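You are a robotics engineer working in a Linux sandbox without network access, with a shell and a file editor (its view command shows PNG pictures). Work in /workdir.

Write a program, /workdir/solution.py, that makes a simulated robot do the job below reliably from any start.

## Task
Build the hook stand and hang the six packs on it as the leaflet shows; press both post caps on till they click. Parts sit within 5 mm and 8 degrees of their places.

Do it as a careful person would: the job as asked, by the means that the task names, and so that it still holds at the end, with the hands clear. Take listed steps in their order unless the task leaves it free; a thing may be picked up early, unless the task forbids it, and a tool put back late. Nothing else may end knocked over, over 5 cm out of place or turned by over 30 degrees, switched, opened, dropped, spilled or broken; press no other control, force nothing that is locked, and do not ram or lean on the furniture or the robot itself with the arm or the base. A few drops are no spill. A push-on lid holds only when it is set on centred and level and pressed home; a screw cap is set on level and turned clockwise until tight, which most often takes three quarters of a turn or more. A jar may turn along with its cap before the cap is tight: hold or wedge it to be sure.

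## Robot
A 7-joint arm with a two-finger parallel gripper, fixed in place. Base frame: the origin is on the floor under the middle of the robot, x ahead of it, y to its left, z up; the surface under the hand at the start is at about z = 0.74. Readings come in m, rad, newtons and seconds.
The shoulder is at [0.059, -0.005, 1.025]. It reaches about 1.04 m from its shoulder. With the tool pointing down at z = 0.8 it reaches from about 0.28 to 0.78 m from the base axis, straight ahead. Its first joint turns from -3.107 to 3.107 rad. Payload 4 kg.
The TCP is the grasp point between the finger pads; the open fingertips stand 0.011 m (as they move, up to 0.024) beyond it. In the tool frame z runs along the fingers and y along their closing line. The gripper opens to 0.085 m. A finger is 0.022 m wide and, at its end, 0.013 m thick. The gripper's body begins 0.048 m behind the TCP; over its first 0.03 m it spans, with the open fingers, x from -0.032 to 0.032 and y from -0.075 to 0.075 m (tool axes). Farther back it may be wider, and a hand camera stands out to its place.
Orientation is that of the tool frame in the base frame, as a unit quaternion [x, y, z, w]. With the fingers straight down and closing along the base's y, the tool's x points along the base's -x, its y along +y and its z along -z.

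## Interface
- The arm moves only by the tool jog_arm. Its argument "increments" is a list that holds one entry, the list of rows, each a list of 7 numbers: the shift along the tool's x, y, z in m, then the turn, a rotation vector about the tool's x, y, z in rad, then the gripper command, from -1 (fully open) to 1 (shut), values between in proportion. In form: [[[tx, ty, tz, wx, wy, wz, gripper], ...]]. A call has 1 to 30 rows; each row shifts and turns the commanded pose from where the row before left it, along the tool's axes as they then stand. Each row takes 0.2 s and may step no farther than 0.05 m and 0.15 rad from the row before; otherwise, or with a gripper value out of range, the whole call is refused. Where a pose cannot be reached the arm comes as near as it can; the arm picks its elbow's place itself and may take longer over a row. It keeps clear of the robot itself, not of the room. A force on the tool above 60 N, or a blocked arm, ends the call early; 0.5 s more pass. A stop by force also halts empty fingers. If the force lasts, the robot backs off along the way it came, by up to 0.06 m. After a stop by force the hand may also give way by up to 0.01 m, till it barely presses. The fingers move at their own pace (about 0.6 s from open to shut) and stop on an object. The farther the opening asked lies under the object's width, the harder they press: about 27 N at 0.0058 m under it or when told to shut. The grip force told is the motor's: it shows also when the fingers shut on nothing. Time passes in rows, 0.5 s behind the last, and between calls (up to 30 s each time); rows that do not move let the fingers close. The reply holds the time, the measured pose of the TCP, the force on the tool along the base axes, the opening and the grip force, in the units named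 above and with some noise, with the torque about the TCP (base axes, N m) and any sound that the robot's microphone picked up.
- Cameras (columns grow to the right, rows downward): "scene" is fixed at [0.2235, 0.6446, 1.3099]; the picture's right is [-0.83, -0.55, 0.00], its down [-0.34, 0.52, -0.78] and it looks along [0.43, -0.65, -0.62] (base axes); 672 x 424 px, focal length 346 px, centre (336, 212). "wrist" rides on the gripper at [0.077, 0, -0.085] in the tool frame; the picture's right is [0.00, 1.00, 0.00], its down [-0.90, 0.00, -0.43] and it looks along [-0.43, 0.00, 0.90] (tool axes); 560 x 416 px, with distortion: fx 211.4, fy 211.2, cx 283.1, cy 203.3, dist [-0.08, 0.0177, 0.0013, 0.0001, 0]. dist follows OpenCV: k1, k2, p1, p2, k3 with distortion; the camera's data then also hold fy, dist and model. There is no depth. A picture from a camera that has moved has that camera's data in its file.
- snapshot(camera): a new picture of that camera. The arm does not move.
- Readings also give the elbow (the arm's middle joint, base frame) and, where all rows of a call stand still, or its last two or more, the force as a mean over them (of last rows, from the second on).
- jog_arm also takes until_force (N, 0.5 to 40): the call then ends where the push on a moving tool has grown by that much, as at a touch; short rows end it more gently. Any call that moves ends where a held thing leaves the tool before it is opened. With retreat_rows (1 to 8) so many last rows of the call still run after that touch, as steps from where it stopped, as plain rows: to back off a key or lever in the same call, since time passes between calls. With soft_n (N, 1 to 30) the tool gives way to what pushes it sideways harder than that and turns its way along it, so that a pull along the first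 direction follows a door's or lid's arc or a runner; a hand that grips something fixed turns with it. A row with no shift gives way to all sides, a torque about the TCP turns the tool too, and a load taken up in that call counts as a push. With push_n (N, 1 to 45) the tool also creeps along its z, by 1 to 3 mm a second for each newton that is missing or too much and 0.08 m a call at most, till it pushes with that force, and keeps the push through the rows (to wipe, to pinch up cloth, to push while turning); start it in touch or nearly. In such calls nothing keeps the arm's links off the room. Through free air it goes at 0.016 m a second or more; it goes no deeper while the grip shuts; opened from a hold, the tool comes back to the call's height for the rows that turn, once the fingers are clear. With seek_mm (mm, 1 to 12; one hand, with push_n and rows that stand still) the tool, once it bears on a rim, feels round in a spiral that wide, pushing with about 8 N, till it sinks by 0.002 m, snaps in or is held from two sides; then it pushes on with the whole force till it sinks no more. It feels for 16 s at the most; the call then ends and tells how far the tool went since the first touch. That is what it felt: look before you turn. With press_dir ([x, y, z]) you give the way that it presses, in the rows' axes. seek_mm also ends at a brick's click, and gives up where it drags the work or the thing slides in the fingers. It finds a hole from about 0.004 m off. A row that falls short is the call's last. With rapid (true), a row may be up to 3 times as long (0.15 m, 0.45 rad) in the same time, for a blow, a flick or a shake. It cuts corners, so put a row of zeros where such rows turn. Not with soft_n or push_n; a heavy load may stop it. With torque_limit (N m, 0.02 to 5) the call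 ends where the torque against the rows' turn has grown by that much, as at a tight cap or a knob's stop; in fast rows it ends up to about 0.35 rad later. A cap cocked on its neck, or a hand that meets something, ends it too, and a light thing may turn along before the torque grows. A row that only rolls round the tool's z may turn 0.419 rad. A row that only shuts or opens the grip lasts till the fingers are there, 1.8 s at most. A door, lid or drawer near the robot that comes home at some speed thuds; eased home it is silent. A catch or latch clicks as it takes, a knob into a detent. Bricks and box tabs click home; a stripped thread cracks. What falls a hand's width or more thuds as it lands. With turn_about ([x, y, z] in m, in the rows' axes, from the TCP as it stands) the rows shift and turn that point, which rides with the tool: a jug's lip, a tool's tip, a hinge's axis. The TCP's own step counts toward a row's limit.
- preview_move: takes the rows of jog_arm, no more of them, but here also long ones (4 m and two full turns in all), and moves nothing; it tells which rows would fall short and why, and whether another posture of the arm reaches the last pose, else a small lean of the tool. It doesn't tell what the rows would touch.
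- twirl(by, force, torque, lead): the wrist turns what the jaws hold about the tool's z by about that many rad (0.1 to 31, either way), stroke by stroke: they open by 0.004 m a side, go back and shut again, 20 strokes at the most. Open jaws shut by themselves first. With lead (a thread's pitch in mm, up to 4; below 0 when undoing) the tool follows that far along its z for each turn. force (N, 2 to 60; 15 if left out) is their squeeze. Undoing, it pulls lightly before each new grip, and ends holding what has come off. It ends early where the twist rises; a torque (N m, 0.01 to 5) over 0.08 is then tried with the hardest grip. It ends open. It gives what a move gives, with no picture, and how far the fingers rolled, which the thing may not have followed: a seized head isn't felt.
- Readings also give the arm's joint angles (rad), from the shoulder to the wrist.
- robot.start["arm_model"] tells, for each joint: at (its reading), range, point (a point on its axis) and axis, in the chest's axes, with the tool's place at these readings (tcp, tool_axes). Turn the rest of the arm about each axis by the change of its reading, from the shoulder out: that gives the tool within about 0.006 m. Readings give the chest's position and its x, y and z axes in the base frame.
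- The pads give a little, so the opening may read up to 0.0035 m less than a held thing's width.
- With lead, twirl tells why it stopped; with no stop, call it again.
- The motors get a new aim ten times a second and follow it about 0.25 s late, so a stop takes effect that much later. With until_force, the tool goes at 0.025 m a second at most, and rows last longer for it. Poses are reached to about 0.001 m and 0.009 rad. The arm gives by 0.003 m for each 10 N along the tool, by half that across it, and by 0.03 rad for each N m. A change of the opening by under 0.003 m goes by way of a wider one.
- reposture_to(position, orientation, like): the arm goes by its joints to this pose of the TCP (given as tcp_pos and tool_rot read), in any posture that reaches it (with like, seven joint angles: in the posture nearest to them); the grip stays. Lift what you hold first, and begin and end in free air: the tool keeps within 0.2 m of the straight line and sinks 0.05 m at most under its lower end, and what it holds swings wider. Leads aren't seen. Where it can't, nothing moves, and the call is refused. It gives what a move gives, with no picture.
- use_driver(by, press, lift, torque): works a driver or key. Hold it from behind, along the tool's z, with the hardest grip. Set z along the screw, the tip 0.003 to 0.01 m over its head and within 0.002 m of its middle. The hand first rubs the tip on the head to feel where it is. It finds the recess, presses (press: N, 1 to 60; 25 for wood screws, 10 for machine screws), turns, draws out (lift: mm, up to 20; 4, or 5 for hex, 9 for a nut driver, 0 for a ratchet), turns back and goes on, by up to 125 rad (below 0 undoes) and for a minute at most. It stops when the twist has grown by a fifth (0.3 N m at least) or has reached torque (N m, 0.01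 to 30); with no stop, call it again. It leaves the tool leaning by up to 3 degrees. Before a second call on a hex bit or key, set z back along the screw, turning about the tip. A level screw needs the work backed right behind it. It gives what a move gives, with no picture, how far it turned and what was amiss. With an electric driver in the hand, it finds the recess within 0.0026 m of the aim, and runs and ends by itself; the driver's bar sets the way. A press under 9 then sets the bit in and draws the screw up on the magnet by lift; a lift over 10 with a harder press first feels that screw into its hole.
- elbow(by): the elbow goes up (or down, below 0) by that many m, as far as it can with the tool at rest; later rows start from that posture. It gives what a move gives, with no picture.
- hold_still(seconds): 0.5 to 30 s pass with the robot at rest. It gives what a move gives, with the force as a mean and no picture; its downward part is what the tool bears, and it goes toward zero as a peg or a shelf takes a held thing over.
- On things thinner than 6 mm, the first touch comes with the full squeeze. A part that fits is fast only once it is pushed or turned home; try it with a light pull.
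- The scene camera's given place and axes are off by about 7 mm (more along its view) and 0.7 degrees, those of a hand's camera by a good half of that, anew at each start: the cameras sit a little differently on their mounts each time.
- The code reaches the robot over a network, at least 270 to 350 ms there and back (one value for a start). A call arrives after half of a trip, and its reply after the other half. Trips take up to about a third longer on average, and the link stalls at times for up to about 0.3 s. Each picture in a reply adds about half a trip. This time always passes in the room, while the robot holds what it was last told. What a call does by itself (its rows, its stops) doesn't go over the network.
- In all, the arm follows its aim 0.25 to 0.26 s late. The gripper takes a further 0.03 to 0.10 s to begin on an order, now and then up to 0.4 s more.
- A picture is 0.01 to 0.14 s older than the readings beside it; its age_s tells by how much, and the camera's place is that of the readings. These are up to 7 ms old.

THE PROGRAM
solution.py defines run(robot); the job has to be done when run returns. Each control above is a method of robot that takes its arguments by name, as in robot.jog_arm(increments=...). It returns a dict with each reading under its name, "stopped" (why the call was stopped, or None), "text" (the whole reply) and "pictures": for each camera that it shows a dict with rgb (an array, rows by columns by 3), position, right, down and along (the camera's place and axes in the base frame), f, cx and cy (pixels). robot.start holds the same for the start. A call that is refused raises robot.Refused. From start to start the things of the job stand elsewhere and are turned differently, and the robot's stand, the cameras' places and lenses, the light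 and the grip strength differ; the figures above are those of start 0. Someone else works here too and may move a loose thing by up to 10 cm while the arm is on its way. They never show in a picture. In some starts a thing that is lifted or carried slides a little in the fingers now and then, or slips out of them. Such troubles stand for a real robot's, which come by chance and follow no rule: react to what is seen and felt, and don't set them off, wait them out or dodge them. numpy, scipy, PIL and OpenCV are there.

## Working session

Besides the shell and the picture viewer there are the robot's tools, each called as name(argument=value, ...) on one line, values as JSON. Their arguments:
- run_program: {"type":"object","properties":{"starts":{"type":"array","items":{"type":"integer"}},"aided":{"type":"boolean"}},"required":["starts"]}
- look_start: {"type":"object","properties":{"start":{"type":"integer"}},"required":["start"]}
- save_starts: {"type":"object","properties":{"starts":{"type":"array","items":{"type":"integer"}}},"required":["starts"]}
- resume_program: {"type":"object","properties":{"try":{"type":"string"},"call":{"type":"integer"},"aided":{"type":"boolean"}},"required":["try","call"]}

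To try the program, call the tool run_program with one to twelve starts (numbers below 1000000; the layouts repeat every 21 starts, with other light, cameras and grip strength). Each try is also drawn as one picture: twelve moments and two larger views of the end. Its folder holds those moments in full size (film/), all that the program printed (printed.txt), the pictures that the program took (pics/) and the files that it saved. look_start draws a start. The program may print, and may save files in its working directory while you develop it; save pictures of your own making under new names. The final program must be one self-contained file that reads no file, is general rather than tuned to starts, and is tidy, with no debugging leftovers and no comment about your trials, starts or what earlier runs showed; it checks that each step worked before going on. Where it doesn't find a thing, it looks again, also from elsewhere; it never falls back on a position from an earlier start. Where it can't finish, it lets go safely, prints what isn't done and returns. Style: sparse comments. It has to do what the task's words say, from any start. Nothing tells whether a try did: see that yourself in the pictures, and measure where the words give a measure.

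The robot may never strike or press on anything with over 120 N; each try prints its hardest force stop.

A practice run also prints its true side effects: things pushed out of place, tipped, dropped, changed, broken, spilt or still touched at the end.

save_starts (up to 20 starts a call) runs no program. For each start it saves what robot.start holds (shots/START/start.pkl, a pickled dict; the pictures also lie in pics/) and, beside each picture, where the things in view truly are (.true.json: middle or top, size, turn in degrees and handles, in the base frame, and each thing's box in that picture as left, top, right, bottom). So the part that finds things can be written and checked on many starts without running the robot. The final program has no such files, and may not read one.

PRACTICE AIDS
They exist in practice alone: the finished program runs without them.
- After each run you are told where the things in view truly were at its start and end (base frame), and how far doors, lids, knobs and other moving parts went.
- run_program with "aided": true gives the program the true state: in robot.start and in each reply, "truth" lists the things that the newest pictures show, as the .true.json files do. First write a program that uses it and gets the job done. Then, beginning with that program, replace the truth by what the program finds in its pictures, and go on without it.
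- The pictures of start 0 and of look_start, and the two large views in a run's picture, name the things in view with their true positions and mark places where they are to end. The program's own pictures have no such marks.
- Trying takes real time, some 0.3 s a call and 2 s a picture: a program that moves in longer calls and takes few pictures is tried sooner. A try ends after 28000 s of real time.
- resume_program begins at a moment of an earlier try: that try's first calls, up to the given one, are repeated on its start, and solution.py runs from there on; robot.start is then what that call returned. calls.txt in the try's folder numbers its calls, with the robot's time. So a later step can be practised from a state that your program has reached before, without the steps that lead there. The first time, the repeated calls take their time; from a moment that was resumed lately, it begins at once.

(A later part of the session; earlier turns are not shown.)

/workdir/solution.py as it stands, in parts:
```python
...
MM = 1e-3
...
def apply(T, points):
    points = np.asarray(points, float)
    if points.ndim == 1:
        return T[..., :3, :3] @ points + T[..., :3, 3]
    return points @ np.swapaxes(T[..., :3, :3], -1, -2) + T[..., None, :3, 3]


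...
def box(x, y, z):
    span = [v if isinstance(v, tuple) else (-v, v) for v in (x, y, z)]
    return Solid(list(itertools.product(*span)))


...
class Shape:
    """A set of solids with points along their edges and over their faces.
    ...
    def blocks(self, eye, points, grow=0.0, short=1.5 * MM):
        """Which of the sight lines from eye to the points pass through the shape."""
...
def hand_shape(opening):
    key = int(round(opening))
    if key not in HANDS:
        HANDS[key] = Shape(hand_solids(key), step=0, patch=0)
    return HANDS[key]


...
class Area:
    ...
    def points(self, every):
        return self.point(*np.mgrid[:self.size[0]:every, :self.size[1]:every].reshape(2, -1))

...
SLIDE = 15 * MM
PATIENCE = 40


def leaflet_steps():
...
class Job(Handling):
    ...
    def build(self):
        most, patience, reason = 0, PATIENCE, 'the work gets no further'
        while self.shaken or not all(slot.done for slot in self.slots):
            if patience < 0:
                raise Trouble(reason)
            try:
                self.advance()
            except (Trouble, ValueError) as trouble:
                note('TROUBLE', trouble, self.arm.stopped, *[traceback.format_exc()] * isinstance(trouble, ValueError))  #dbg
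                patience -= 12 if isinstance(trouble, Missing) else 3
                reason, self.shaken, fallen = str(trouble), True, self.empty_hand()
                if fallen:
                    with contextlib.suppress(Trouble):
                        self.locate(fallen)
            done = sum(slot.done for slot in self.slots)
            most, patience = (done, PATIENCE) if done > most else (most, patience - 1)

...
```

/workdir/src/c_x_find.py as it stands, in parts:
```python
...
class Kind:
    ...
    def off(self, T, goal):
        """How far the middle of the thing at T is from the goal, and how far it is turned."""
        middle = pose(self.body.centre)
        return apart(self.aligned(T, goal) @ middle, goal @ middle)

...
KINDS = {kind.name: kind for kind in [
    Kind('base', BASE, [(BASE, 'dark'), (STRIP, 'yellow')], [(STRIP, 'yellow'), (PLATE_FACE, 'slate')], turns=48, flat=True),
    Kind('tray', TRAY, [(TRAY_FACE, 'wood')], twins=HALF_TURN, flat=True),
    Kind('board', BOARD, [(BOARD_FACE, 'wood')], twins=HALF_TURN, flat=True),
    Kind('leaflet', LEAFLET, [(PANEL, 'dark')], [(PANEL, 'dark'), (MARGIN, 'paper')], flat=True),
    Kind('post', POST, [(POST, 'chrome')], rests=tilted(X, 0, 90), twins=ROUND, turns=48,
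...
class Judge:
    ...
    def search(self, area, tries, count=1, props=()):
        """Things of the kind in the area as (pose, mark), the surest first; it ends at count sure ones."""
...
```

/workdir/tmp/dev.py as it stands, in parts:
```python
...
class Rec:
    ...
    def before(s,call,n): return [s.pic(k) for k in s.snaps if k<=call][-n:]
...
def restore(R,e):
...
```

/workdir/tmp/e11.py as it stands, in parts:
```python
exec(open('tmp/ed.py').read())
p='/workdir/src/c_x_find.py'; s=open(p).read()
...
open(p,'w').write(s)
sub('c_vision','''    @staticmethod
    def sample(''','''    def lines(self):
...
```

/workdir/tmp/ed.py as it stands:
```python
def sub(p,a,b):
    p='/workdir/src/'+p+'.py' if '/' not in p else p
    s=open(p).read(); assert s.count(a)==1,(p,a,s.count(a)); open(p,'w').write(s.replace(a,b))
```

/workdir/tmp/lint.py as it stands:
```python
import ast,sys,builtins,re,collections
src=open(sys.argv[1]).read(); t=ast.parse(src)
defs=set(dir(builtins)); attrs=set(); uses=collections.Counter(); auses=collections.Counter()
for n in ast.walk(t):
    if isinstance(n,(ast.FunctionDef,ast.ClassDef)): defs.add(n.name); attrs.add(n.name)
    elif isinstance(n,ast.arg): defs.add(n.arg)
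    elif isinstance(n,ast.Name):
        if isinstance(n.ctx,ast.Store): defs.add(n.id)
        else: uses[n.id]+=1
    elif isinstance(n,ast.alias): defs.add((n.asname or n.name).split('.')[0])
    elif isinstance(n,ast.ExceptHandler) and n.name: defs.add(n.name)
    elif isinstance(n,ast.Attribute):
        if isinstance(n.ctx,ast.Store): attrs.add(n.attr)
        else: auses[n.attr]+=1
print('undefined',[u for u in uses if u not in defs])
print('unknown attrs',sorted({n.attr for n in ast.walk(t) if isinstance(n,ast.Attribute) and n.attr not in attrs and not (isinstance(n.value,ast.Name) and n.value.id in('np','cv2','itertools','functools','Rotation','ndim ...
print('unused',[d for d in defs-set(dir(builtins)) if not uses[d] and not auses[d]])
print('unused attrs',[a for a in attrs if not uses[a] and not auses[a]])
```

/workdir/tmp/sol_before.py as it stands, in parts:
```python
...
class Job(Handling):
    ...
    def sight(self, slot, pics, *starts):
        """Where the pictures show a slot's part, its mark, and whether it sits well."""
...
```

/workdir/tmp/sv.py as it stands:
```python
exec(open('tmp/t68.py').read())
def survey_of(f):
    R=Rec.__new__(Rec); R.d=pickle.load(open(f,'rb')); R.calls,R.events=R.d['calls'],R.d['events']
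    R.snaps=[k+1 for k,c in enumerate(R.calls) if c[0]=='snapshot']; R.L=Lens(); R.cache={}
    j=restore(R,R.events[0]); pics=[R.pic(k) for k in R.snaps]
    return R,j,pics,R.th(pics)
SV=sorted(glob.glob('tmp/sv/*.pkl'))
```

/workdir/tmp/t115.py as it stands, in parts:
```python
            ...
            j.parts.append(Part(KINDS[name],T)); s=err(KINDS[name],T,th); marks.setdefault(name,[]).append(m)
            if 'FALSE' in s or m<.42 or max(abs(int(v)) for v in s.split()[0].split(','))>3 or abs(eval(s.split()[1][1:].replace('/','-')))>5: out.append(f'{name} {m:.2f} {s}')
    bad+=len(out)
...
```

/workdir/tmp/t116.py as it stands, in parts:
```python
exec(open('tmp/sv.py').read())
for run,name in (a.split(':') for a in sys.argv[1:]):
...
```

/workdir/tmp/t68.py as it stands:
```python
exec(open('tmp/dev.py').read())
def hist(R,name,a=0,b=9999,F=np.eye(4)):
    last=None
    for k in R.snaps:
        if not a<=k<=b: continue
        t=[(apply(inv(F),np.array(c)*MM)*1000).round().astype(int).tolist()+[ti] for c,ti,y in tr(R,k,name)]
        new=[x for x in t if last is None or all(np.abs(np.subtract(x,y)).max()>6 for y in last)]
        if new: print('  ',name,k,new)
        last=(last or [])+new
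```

```bash
cd /workdir && export OMP_NUM_THREADS=1 OPENBLAS_NUM_THREADS=1; cat > tmp/t120.py <<'E'
exec(open('tmp/sv.py').read())
K=KINDS['hook']; marks=[]
for f in SV[int(sys.argv[1])::2]:
    R,j,pics,th=survey_of(f); out=[]; j.parts=[p for p in j.parts if p.kind is not K]
    found=j.search(K,pics,j.bench,3)
    for T,m in found[:3]:
        s=err(K,T,th); marks.append(m)
        if 'FALSE' in s or m<.42 or max(abs(int(v)) for v in s.split()[0].split(','))>4 or abs(eval(s.split()[1][1:].replace('/','-')))>9: out.append(f'{m:.2f} {s}')
    if out or len(found)<3: print(f[7:-4],out,[round(float(m),2) for _,m in found[3:5]],flush=True)
print(np.percentile(marks,(2,10,50)).round(2))
ms=[]
for d in sorted(glob.glob('runs/024_*'))[int(sys.argv[1])::2]:
    R=Rec(os.path.basename(d))
    for e in R.ev('sight','hook')[::2]:
        j=restore(R,e); part=j.parts[e['part'][2]]; T,m,good=j.sight(part.slot,R.before(e['call'],2)); ms.append(m)
        if not good: print(d,e['call'],m,K.off(T,e['part'][1]))
print(len(ms),np.percentile(ms,(0,2,10,50)).round(2))
E
time (python3 tmp/t120.py 0 & python3 tmp/t120.py 1; wait)
```

```text
018_start144 ['0.41 1,3,-5 t3/5'] [0.17, 0.13]
019_start148 ['0.56 2,-0,7 t68/90'] []
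019_start149 ['0.54 1,-1,4 t76/90'] []
023_start163 ['0.53 -3,0,5 t101/90'] []
023_start169 ['0.61 2,-1,7 t72/90'] []
[0.47 0.55 0.64]
72 [0.38 0.46 0.52 0.61]
[0.53 0.58 0.65]
116 [0.3  0.34 0.43 0.62]
real	1m14.865s
user	2m20.677s
sys	0m1.560s
```

```bash
cd /workdir && cp -r src tmp/src_bak14; for k in 171 172 173 174 175 176 177 178 179 181; do echo "== $k $(tail -1 runs/024_start$k/log.txt)"; grep -h "STAGED\|TROUBLE\|nudge \|blocked" runs/024_start$k/log.txt | cut -d' ' -f1,2,5- | cut -c1-70 | grep -v "left the fingers None" | tr '\n' ';'; echo; done
```

```text
== 171 1302 3067s c275 w45 end MB 294 
172 410s STAGED bar [25.0 -311.0 334.5] ;367 937s TROUBLE the part left the fingers the held thing left the too;508 1286s STAGED cap [-48.2 -336.7 166.2] ;622 1544s STAGED hook [-0.5 -241.5 369.2] ;806 1970s STAGED pack [-103.9 -170.2 318.3] ;946 2287s TROUBLE the part left the fingers the held thing left the to;
== 172 832 1816s c144 w31 end MB 288 
68 172s STAGED hook [151.9 -202.1 184.8] ;688 1531s TROUBLE the part left the fingers the held thing left the to;
== 173 713 1652s c141 w26 end MB 281 
68 169s STAGED post [72.5 -354.1 263.7] ;
== 174 985 2151s c166 w33 end MB 297 
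549 1203s TROUBLE the part left the fingers the held thing left the to;802 1723s STAGED sign [34.3 -317.0 358.3] ;
== 175 942 2145s c190 w33 end MB 285 
70 183s STAGED post [42.5 -656.4 244.4] ;246 562s STAGED cap [-145.6 -710.7 90.9] ;277 633s TROUBLE the fingers did not get hold of the part None ;343 785s STAGED hook [68.7 -81.3 170.6] ;439 1007s blocked hook inf None ;439 1007s nudge hook 8.76 [-0.057 0.057 0.000] ;553 1308s STAGED pack [-77.7 -215.8 177.0] ;
== 176 735 1597s c134 w26 end MB 275 
373 798s STAGED pack [-192.9 -220.2 127.1] ;
== 177 943 2076s c156 w34 end MB 280 
372 813s STAGED hook [-46.6 -165.5 191.8] ;465 1024s TROUBLE the part left the fingers the held thing left the to;
== 178 985 2168s c172 w33 end MB 283 
68 163s STAGED post [-8.4 -604.8 320.2] ;543 1211s STAGED pack [-198.2 144.2 178.7] ;754 1650s STAGED sign [21.8 -420.4 304.4] ;
== 179 864 1842s c143 w30 end MB 283 
182 407s STAGED cap [-19.6 -280.8 396.6] ;485 1039s STAGED pack [59.0 -51.0 157.7] ;
== 181 1058 2259s c180 w36 end MB 290 
146 316s TROUBLE the part left the fingers stopped in row 5: the held ;176 368s STAGED bar [42.2 -499.4 201.3] ;209 430s TROUBLE the part left the fingers the held thing left the too;244 501s TROUBLE the part left the fingers the held thing left the too;702 1474s TROUBLE the part left the fingers the held thing left the to;
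```

```bash
cd /workdir && cat build.sh; ./build.sh final && python3 tmp/lint.py solution.py; wc solution.py; grep -n "dbg\|note(\|traceback\|open(\|truth\|pickle" solution.py; sed -n 1,32p solution.py; awk 'length>140' solution.py | wc -l; grep -n "#" solution.py | cut -c1-150
```

```text
#!/bin/bash
cd /workdir
if [ "$1" = final ]; then cat src/*.py | grep -v '#dbg' > solution.py; else cat src/*.py tmp/harness.py > solution.py; fi
undefined []
unknown attrs ['Refused', 'add', 'all', 'any', 'append', 'argmax', 'argmin', 'as_matrix', 'as_quat', 'as_rotvec', 'astype', 'cache_clear', 'choice', 'default_rng', 'detect', 'equations', 'get', 'hold_still', 'index', 'items', 'jog_arm', 'join', 'max', 'mean', 'min', 'multivariate_normal', 'ndim', 'neighbors', 'norm', 'normal', 'outer', 'prod', 'reduce', 'reduceat', 'reposture_to', 'reshape', 'round', 'shape', 'simplices', 'snapshot', 'split', 'start', 'sum', 'tolist', 'uniform', 'values', 'var']
unused ['run', '_']
unused attrs ['run']
  2562  17461 135521 solution.py
1206:        self.note(robot.start)
1208:    def note(self, reply, aim=None):
1225:            self.note(self.robot.jog_arm(increments=[[[*map(float, row), self.command] for row in rows]], **options), aim)
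1263:        self.note(self.robot.hold_still(seconds=0.5), self.aim)
1364:                self.note(self.robot.reposture_to(position=(p[-1] - self.bias).tolist(), like=goal.tolist(),
"""Builds the hook stand and hangs the six packs on it as the leaflet shows."""
import contextlib
import functools
import itertools

import cv2
import numpy as np
from scipy import ndimage
from scipy.sparse import csgraph
from scipy.spatial import ConvexHull
from scipy.spatial.transform import Rotation

MM = 1e-3
DEG = np.pi / 180
X, Y, Z = np.eye(3)
TABLE = 0.74


# ---------------------------------------------------------------- poses

def unit(v):
    v = np.asarray(v, float)
    return v / np.maximum(np.linalg.norm(v, axis=-1, keepdims=True), 1e-12)


def pose(p=(0, 0, 0), R=np.eye(3)):
    p, R = np.asarray(p, float), np.asarray(R, float)
    T = np.zeros(np.broadcast_shapes(p.shape[:-1], R.shape[:-2]) + (4, 4))
    T[..., :3, :3], T[..., :3, 3], T[..., 3, 3] = R, p, 1
    return T


4
19:# ---------------------------------------------------------------- poses
96:# ---------------------------------------------------------------- shapes (given in millimetres)
291:# ---------------------------------------------------------------- pictures
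297:# For each colour: a plain contrast that falls at its border, and how surely a pixel has it.
457:# ---------------------------------------------------------------- fitting shapes to pictures
624:# ---------------------------------------------------------------- finding things
1013:# ---------------------------------------------------------------- kinematics
1104:# ---------------------------------------------------------------- keeping clear
1179:# ---------------------------------------------------------------- the arm
1431:# ---------------------------------------------------------------- grips
1532:# ---------------------------------------------------------------- what is where
1862:# ---------------------------------------------------------------- handling parts
2226:# ---------------------------------------------------------------- the job
2381:            # Either it stands on a tooth of the bar or it has slid in the fingers.
```

```bash
cd /workdir && cat src/f_arm.py
```

```text
# ---------------------------------------------------------------- the arm

class Trouble(Exception):
    """A step did not go as planned."""


class NoWay(Trouble):
    """The arm cannot get there from where it is."""


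class Missing(Trouble):
    """A search of the whole bench has not found the thing."""


MAST = [(bulk(upright(-55, 165, (740, 1700), 78)), np.eye(4))]
COLUMN = MAST + [(bulk(upright(60, 0, (740, 1080), 55), box((-130, 140), 130, (680, 745))), np.eye(4))]
GIVE = 0.3 * MM
WAYS = np.array([Z] + [turn(Z * k * 2 * np.pi / n) @ turn(Y * slant) @ Z
                       for slant, n in ((0.26, 4), (0.52, 8), (0.8, 8)) for k in range(n)])


class Arm:
    def __init__(self, robot, obstacles, clutter, hazard):
        self.robot, self.obstacles, self.clutter, self.hazard = robot, obstacles, clutter, hazard
        self.kin = Kinematics(robot.start)
        self.lens = Lens()
        self.command, self.load, self.clicked, self.bias = -1.0, None, False, np.zeros(3)
        self.note(robot.start)

    def note(self, reply, aim=None):
        """Takes in a reply. aim is the commanded pose, where that is known."""
        self.reply, self.stopped = reply, reply['stopped']
        self.T = pose(reply['tcp_pos'] + self.bias, Rotation.from_quat(reply['tool_rot']).as_matrix())
        self.q = np.array(reply['joint angles'])
        self.opening = reply['opening'] / MM
        self.force = np.array(reply['contact_force'])
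        self.aim = shifted(self.T, -self.force * GIVE) if aim is None or self.stopped else aim
        self.clicked = self.clicked or 'snap' in str(reply.get('heard'))
        if self.load and self.opening < 1:
            self.load = None
            raise Trouble('the part left the fingers')
        return reply

    def jog(self, rows, **options):
        aim = None if 'push_n' in options else functools.reduce(np.matmul, untwist(np.array(rows)), self.aim)
        try:
            self.note(self.robot.jog_arm(increments=[[[*map(float, row), self.command] for row in rows]], **options), aim)
        except self.robot.Refused as refusal:
            raise Trouble(f'a move was refused: {refusal}') from None

    def follow(self, poses, **options):
        """Runs through the poses, one a row; says whether it got to the end."""
        rows = [twist(inv(a) @ b) for a, b in zip([self.aim, *poses], poses)]
        for k in range(0, len(rows), 30):
            self.jog(rows[k:k + 30], **options)
            if self.stopped:
                return False
        return True

    def line(self, *goals, step=0.025, **options):
        poses = [self.aim]
        for goal in goals:
            far, angle = apart(poses[-1], goal)
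            poses += list(between(poses[-1], goal, int(max(far / step, angle / 0.1)) + 1))
        return self.follow(poses[1:], **options)

    def settle(self, goal, points=((0, 0, 0),), within=0.7 * MM):
        """Trims the pose till the given points of the tool are where the goal puts them."""
        for _ in range(2):
            if np.linalg.norm(apply(self.T, points) - apply(goal, points), axis=1).max() < within:
                break
            self.jog([0.7 * twist(inv(self.T) @ goal), np.zeros(6)])

    def ease(self):
        """Gives way to what pushes on the tool."""
        for _ in range(4):
            if np.linalg.norm(self.force) > 3:
                self.line(shifted(self.aim, self.force * GIVE))

    def fingers(self, opening):
        self.command = float(np.clip(1 - opening / 42.5, -1, 1))
        self.jog(np.zeros((1, 6)))

    def pause(self):
        self.note(self.robot.hold_still(seconds=0.5), self.aim)

    def look(self):
        self.pause()
        pic = Picture(self.robot.snapshot(camera='wrist')['pictures']['wrist'], self.lens, self.opening)
        error = pic.tool[:3, 3] - self.T[:3, 3]
        self.bias, self.T, self.aim = self.bias + error, shifted(self.T, error), shifted(self.aim, error)
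        return pic

    def body_gap(self, T, things, enough, opening=None):
        least = gap(hand_cloud(self.opening if opening is None else opening), T, things, enough)
        if self.load:
            least = np.minimum(least, gap(shape_cloud(self.load[0]), T @ self.load[1], things, enough))
        return least

    def room(self, q, enough=20 * MM):
        """The least gap between the room and the arm, the hand and its load, for each set of angles."""
        things = self.obstacles()
        T, joints, _ = self.kin.forward(q)
        return np.minimum(arm_gap(joints, things + MAST), self.body_gap(T, things + COLUMN, enough))

    def sweep(self, a, b):
        return a + np.linspace(0, 1, int(np.abs(b - a) @ [45, 45, 25, 35, 15, 20, 8]) + 3)[:, None] * (b - a)

    def free(self, a, b, margin):
        """Whether the straight join keeps its distance from all that is known and, but for its ends, stays high."""
        q = self.sweep(a, b)
        T = self.kin.forward(q)[0]
        ends = [(k, np.linalg.norm(T[:, :3, 3] - T[k, :3, 3], axis=1), np.linalg.norm(T[:, :2, 3] - T[k, :2, 3], axis=1))
                for k in (0, -1)]
        over = self.body_gap(T, self.clutter(), 1 * MM)
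        if (over < np.minimum.reduce([0 * over] + [over[k] - 10 * MM + 1.0 * aside for k, _, aside in ends])).any():
            return False
        least = self.room(q, margin)
        need = np.minimum.reduce([np.full(len(q), margin)] + [least[k] - 1 * MM + 0.25 * far for k, far, _ in ends])
        return bool((least >= need - 1e-9).all())

    def lifts(self, q):
        """Postures over and behind the one given, and one high in the open."""
        T = self.kin.forward(q[None])[0][0]
        inward = -unit(T[:3, 3] * [1, 1, 0]) * max(np.hypot(*T[:2, 3]) - 0.42, 0)
        poses = np.array([shifted(T, Z * up + inward * share) for up, share in
                          ((0.05, 0), (0.12, 0), (0.2, 0), (0.08, 0.3), (0.16, 0.5), (0.22, 0.9))]
                         + [T @ at(z=-50), shifted(T @ at(z=-70), Z * 0.07)])
        near, reached = self.kin.solve(poses, np.tile(q, (len(poses), 1)), 10, relax=False)
        return [*near[reached & (np.abs(near - q).max(1) < 1.3)], np.array([heading(T[:3, 3]), 0.1, 0, 1.55, 0, 1.15, q[6]])]

    def escape(self, q):
        """Postures that work their way from q up into the open, found by trial."""
        chain = [q]
        for _ in range(8):
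            T, x = self.kin.forward(chain[-1][None])[0][0], RANDOM.normal(size=(40, 6)) * np.repeat([0.03, 0.15], 3)
            near, reached = self.kin.solve(pose(T[:3, 3] + x[:, :3] + 0.02 * Z, turn(x[:, 3:]) @ T[:3, :3]),
                                           chain[-1] + RANDOM.normal(size=(40, 7)) * 0.1, 10, relax=False)
            worth = np.where(reached, 3 * self.room(near, 0.05) + x[:, 2] - 0.03 * self.kin.strain(near), -np.inf)
            chain += itertools.islice((near[k] for k in np.argsort(-worth)[:10] if self.free(chain[-1], near[k], 4 * MM)), 1)
        return chain[1:]

    def link(self, nodes, margin):
        """The shortest chain of free joins from the first of the postures to the second, or None."""
        nodes = np.array(nodes)
        nodes = nodes[(self.room(nodes) > 3 * MM) | (np.arange(len(nodes)) < 2)]
        cost, checked = np.abs(nodes[:, None] - nodes) @ [1, 1, 0.5, 1, 0.3, 0.4, 0.1], set()
        if self.load:
            s = np.array([0.1, 0.3, 0.5, 0.7, 0.9])[:, None, None, None]
            T = self.kin.forward((nodes[:, None] * s + nodes * (1 - s)).reshape(-1, 7))[0]
            cost *= 1 + self.hazard(apply(T @ self.load[1], self.load[0].centre)).reshape(-1, *cost.shape).mean(0)
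        cost += 0.7
        while True:
            far, before = csgraph.dijkstra(cost, indices=1, return_predecessors=True)
            if not np.isfinite(far[0]):
                return None
            chain = [0]
            while chain[-1] != 1:
                chain.append(before[chain[-1]])
            for a, b in zip(chain, chain[1:]):
                if (a, b) not in checked and not self.free(nodes[a], nodes[b], margin):
                    cost[a, b] = cost[b, a] = np.inf
                    break
                checked.add((a, b))
            else:
                return nodes[chain[1:]]

    def route(self, goal):
        nodes = [self.q, goal, *self.lifts(self.q), *self.lifts(goal)]
        for margin, trials in ((25, 0), (10, 0), (10, 1), (4, 1)):
            for q in (self.q, goal) * trials:
                nodes += self.escape(q)
            chain = self.link(nodes, margin * MM)
            if chain is not None:
                return chain
        raise NoWay('no free way for the arm')

    def swing(self, goal, depth=0):
        """Goes by the joints, in as many stretches as the controller needs to take it straight."""
        T = self.kin.forward(self.sweep(self.q, goal))[0]
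        p, middle = T[:, :3, 3], (self.q + goal) / 2
        chord = unit(p[-1] - p[0])
        off = np.linalg.norm(p - p[0] - np.outer(np.clip((p - p[0]) @ chord, 0, np.linalg.norm(p[-1] - p[0])), chord), axis=1)
        if depth > 2 or off.max() < 0.15 and p[:, 2].min() > p[[0, -1], 2].min() - 0.035:
            try:
                self.note(self.robot.reposture_to(position=(p[-1] - self.bias).tolist(), like=goal.tolist(),
                                                  orientation=Rotation.from_matrix(T[-1, :3, :3]).as_quat().tolist()), T[-1])
            except self.robot.Refused:
                if depth > 1:
                    raise NoWay('the arm found no way') from None
            else:
                if self.stopped:
                    raise Trouble('the arm was stopped on its way')
                return
        self.swing(middle, depth + 1)
        self.swing(goal, depth + 1)

    def travel(self, goal):
        for q in self.route(goal):
            self.swing(q)

    def approach(self, T, q):
        """Travels to the pose T, in a posture like q."""
        near, reached = self.kin.solve(T[None], q[None], 10, relax=False)
        if not reached[0]:
            raise Trouble('a pose is out of reach')
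        self.travel(near[0])

    def choose(self, poses, costs, margin=15 * MM):
        """The cheapest of the poses that is reached with room to spare, and its angles."""
        q, cost = self.kin.postures(poses, self.q)
        cost = cost + np.asarray(costs)[:, None]
        order = [k for k in np.argsort(cost, axis=None) if np.isfinite(cost.flat[k])]
        for s in range(0, len(order), 12):
            some = q.reshape(-1, 7)[order[s:s + 12]]
            good = np.nonzero(self.room(some, margin) >= margin)[0]
            if len(good):
                return order[s + good[0]] // q.shape[1], some[good[0]]
        return None, None

    def view(self, target, distance, wish=Z, slant=0.0, roll=None, besides=(), hiders=(), length=0 * X):
        """Takes a picture of target from about that far and from the way wished, unlike the pictures besides.

        Gives None where the camera cannot get there.
        """
        if not self.load and self.opening < 80 and self.body_gap(self.T[None], self.obstacles(), 10 * MM, 85)[0] > 8 * MM:
            self.fingers(85)
        inward = heading(-target)
        poses, costs = [], []
        for way in WAYS @ turn(Z * inward).T:
            cost = 2.5 * abs(np.arccos(min(way @ unit(wish), 1)) - slant) + 4 * abs(way[:2] @ length[:2])
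            cost += sum(4 * np.exp(-(np.linalg.norm(way - unit(pic.T[:3, 3] - target)) / 0.5) ** 2) for pic in besides)
            around = target + 0.012 * np.array([X, -X, Y, -Y, Z])
            cost += sum(3 * shape.blocks(apply(inv(T), target + way * distance), apply(inv(T), around)).mean() for shape, T in hiders)
            for spin, scale in itertools.product(np.arange(-3, 5) * np.pi / 4, (1, 1.25, 1.6)):
                yaw = (inward if roll is None else roll) + spin
                poses.append(pose(target + way * distance * scale, axes_from(-way, np.array([-np.sin(yaw), np.cos(yaw), 0]))))
                costs.append(cost + (0.2 if roll is None else 1.0) * abs(spin) + 3 * (scale - 1))
        poses = np.array(poses) @ rot(X, -0.1) @ inv(MOUNT)
        costs = np.array(costs) + 60 * np.maximum(-self.body_gap(poses, self.clutter(), 1 * MM), 0)
        for _ in range(4):
            k, q = self.choose(poses, costs, 22 * MM)
            if k is None:
                break
            try:
                self.travel(q)
                return self.look()
            except NoWay:
                costs[np.linalg.norm(poses[:, :3, 3] - poses[k, :3, 3], axis=1) < 0.06] += 10
        note('no view', target)  #dbg
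        return None
```

```bash
cd /workdir && cat > tmp/e1.py <<'E'
exec(open('tmp/ed.py').read())
sub('i_work','''PATIENCE = 40
''','''PATIENCE = 40
TIME_ALLOWED = 6000
''')
sub('i_work','''            if patience < 0:
''','''            if patience < 0 or self.arm.reply['time_s'] > TIME_ALLOWED:
''')
sub('i_work','''                patience -= 12 if''','''                print(f'Setback at {self.arm.reply["time_s"]:.0f} s: {trouble}.')
                patience -= 12 if''')
E
python3 tmp/e1.py; sed -i 's/^_ODDS={.*/_ODDS={"post":0,"bar":0,"cap":0,"hook":0,"pack":0,"sign":0}/' tmp/harness.py; ./build.sh final; awk 'length>140 {print FNR": "$0}' solution.py; python3 -c "import solution"; grep -n "TIME_ALLOWED\|Setback" solution.py; cp solution.py tmp/final_v1.py
```

```text
234: SIGN_FACE = Shape([box(95, 2, (47, 97))], [((-94, 2 * s, z), (94, 2 * s, z), s * Y, way) for s in (-1, 1) for z, way in ((83, Z), (97, -Z))],
446:             hidden[hidden] = hand_shape(self.opening).blocks(apply(back, eye + 0.01 * self.T[:3, 2]), apply(back, points[hidden]), 1 * MM, 0)
1466: PACK_GRIPS = Grips(PACK, ([(0, 0, 56), (0, 0, 44), (0, 0, 33)], X, 50, (0, 10, 20, 25, 30, 35, 40, 50, 60, 75, 90, 110, 180), (14, 8, 3), 0),
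1668:         grid = np.array([self.tray @ at(x, y) @ rot(Z, a) for x in range(140, 300, 12) for y in range(-440, -170, 12) for a in (-0.1, 0, 0.1)])
2242:TIME_ALLOWED = 6000
2533:            if patience < 0 or self.arm.reply['time_s'] > TIME_ALLOWED:
2538:                print(f'Setback at {self.arm.reply["time_s"]:.0f} s: {trouble}.')
```

```bash
cd /workdir && cat > tmp/e1.py <<'E'
exec(open('tmp/ed.py').read())
sub('b_models',"SIGN_FACE = Shape([box(95, 2, (47, 97))], [((-94","SIGN_FACE = Shape([box(95, 2, (47, 97))],\n                  [((-94")
sub('c_vision',"""            hidden[hidden] = hand_shape(self.opening).blocks(apply(back, eye + 0.01 * self.T[:3, 2]), apply(back, points[hidden]), 1 * MM, 0)""",
"""            lens = apply(back, eye + 0.01 * self.T[:3, 2])
            hidden[hidden] = hand_shape(self.opening).blocks(lens, apply(back, points[hidden]), 1 * MM, 0)""")
sub('g_grips',"X, 50, (0, 10, 20, 25, 30, 35, 40, 50, 60, 75, 90, 110, 180), (14, 8, 3), 0),","X, 50,\n                          (0, 10, 20, 25, 30, 35, 40, 50, 60, 75, 90, 110, 180), (14, 8, 3), 0),")
sub('h_job',"for x in range(140, 300, 12) for y in range(-440, -170, 12) for a in (-0.1, 0, 0.1)])","\n                         for x in range(140, 300, 12) for y in range(-440, -170, 12) for a in (-0.1, 0, 0.1)])")
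E
python3 tmp/e1.py; sed -i 's/ *$//' src/*.py; ./build.sh final; python3 -c "import solution"; grep -n -A2 "^SIGN_FACE\|^PACK_GRIPS" solution.py; cp solution.py tmp/final_v1.py; rm -rf __pycache__
```

```text
234:SIGN_FACE = Shape([box(95, 2, (47, 97))],
235-                  [((-94, 2 * s, z), (94, 2 * s, z), s * Y, way) for s in (-1, 1) for z, way in ((83, Z), (97, -Z))],
236-                  step=4, patch=8, paint=lambda p, n: 1.0 - (np.abs(n[:, 1]) > 0.9) * (p[:, 2] > 83))
--
1468:PACK_GRIPS = Grips(PACK, ([(0, 0, 56), (0, 0, 44), (0, 0, 33)], X, 50,
1469-                          (0, 10, 20, 25, 30, 35, 40, 50, 60, 75, 90, 110, 180), (14, 8, 3), 0),
1470-                   ([(0, 0, 64)], X, 50, (0, 10, 20, 25), (6, 3.5), 0.7),
```

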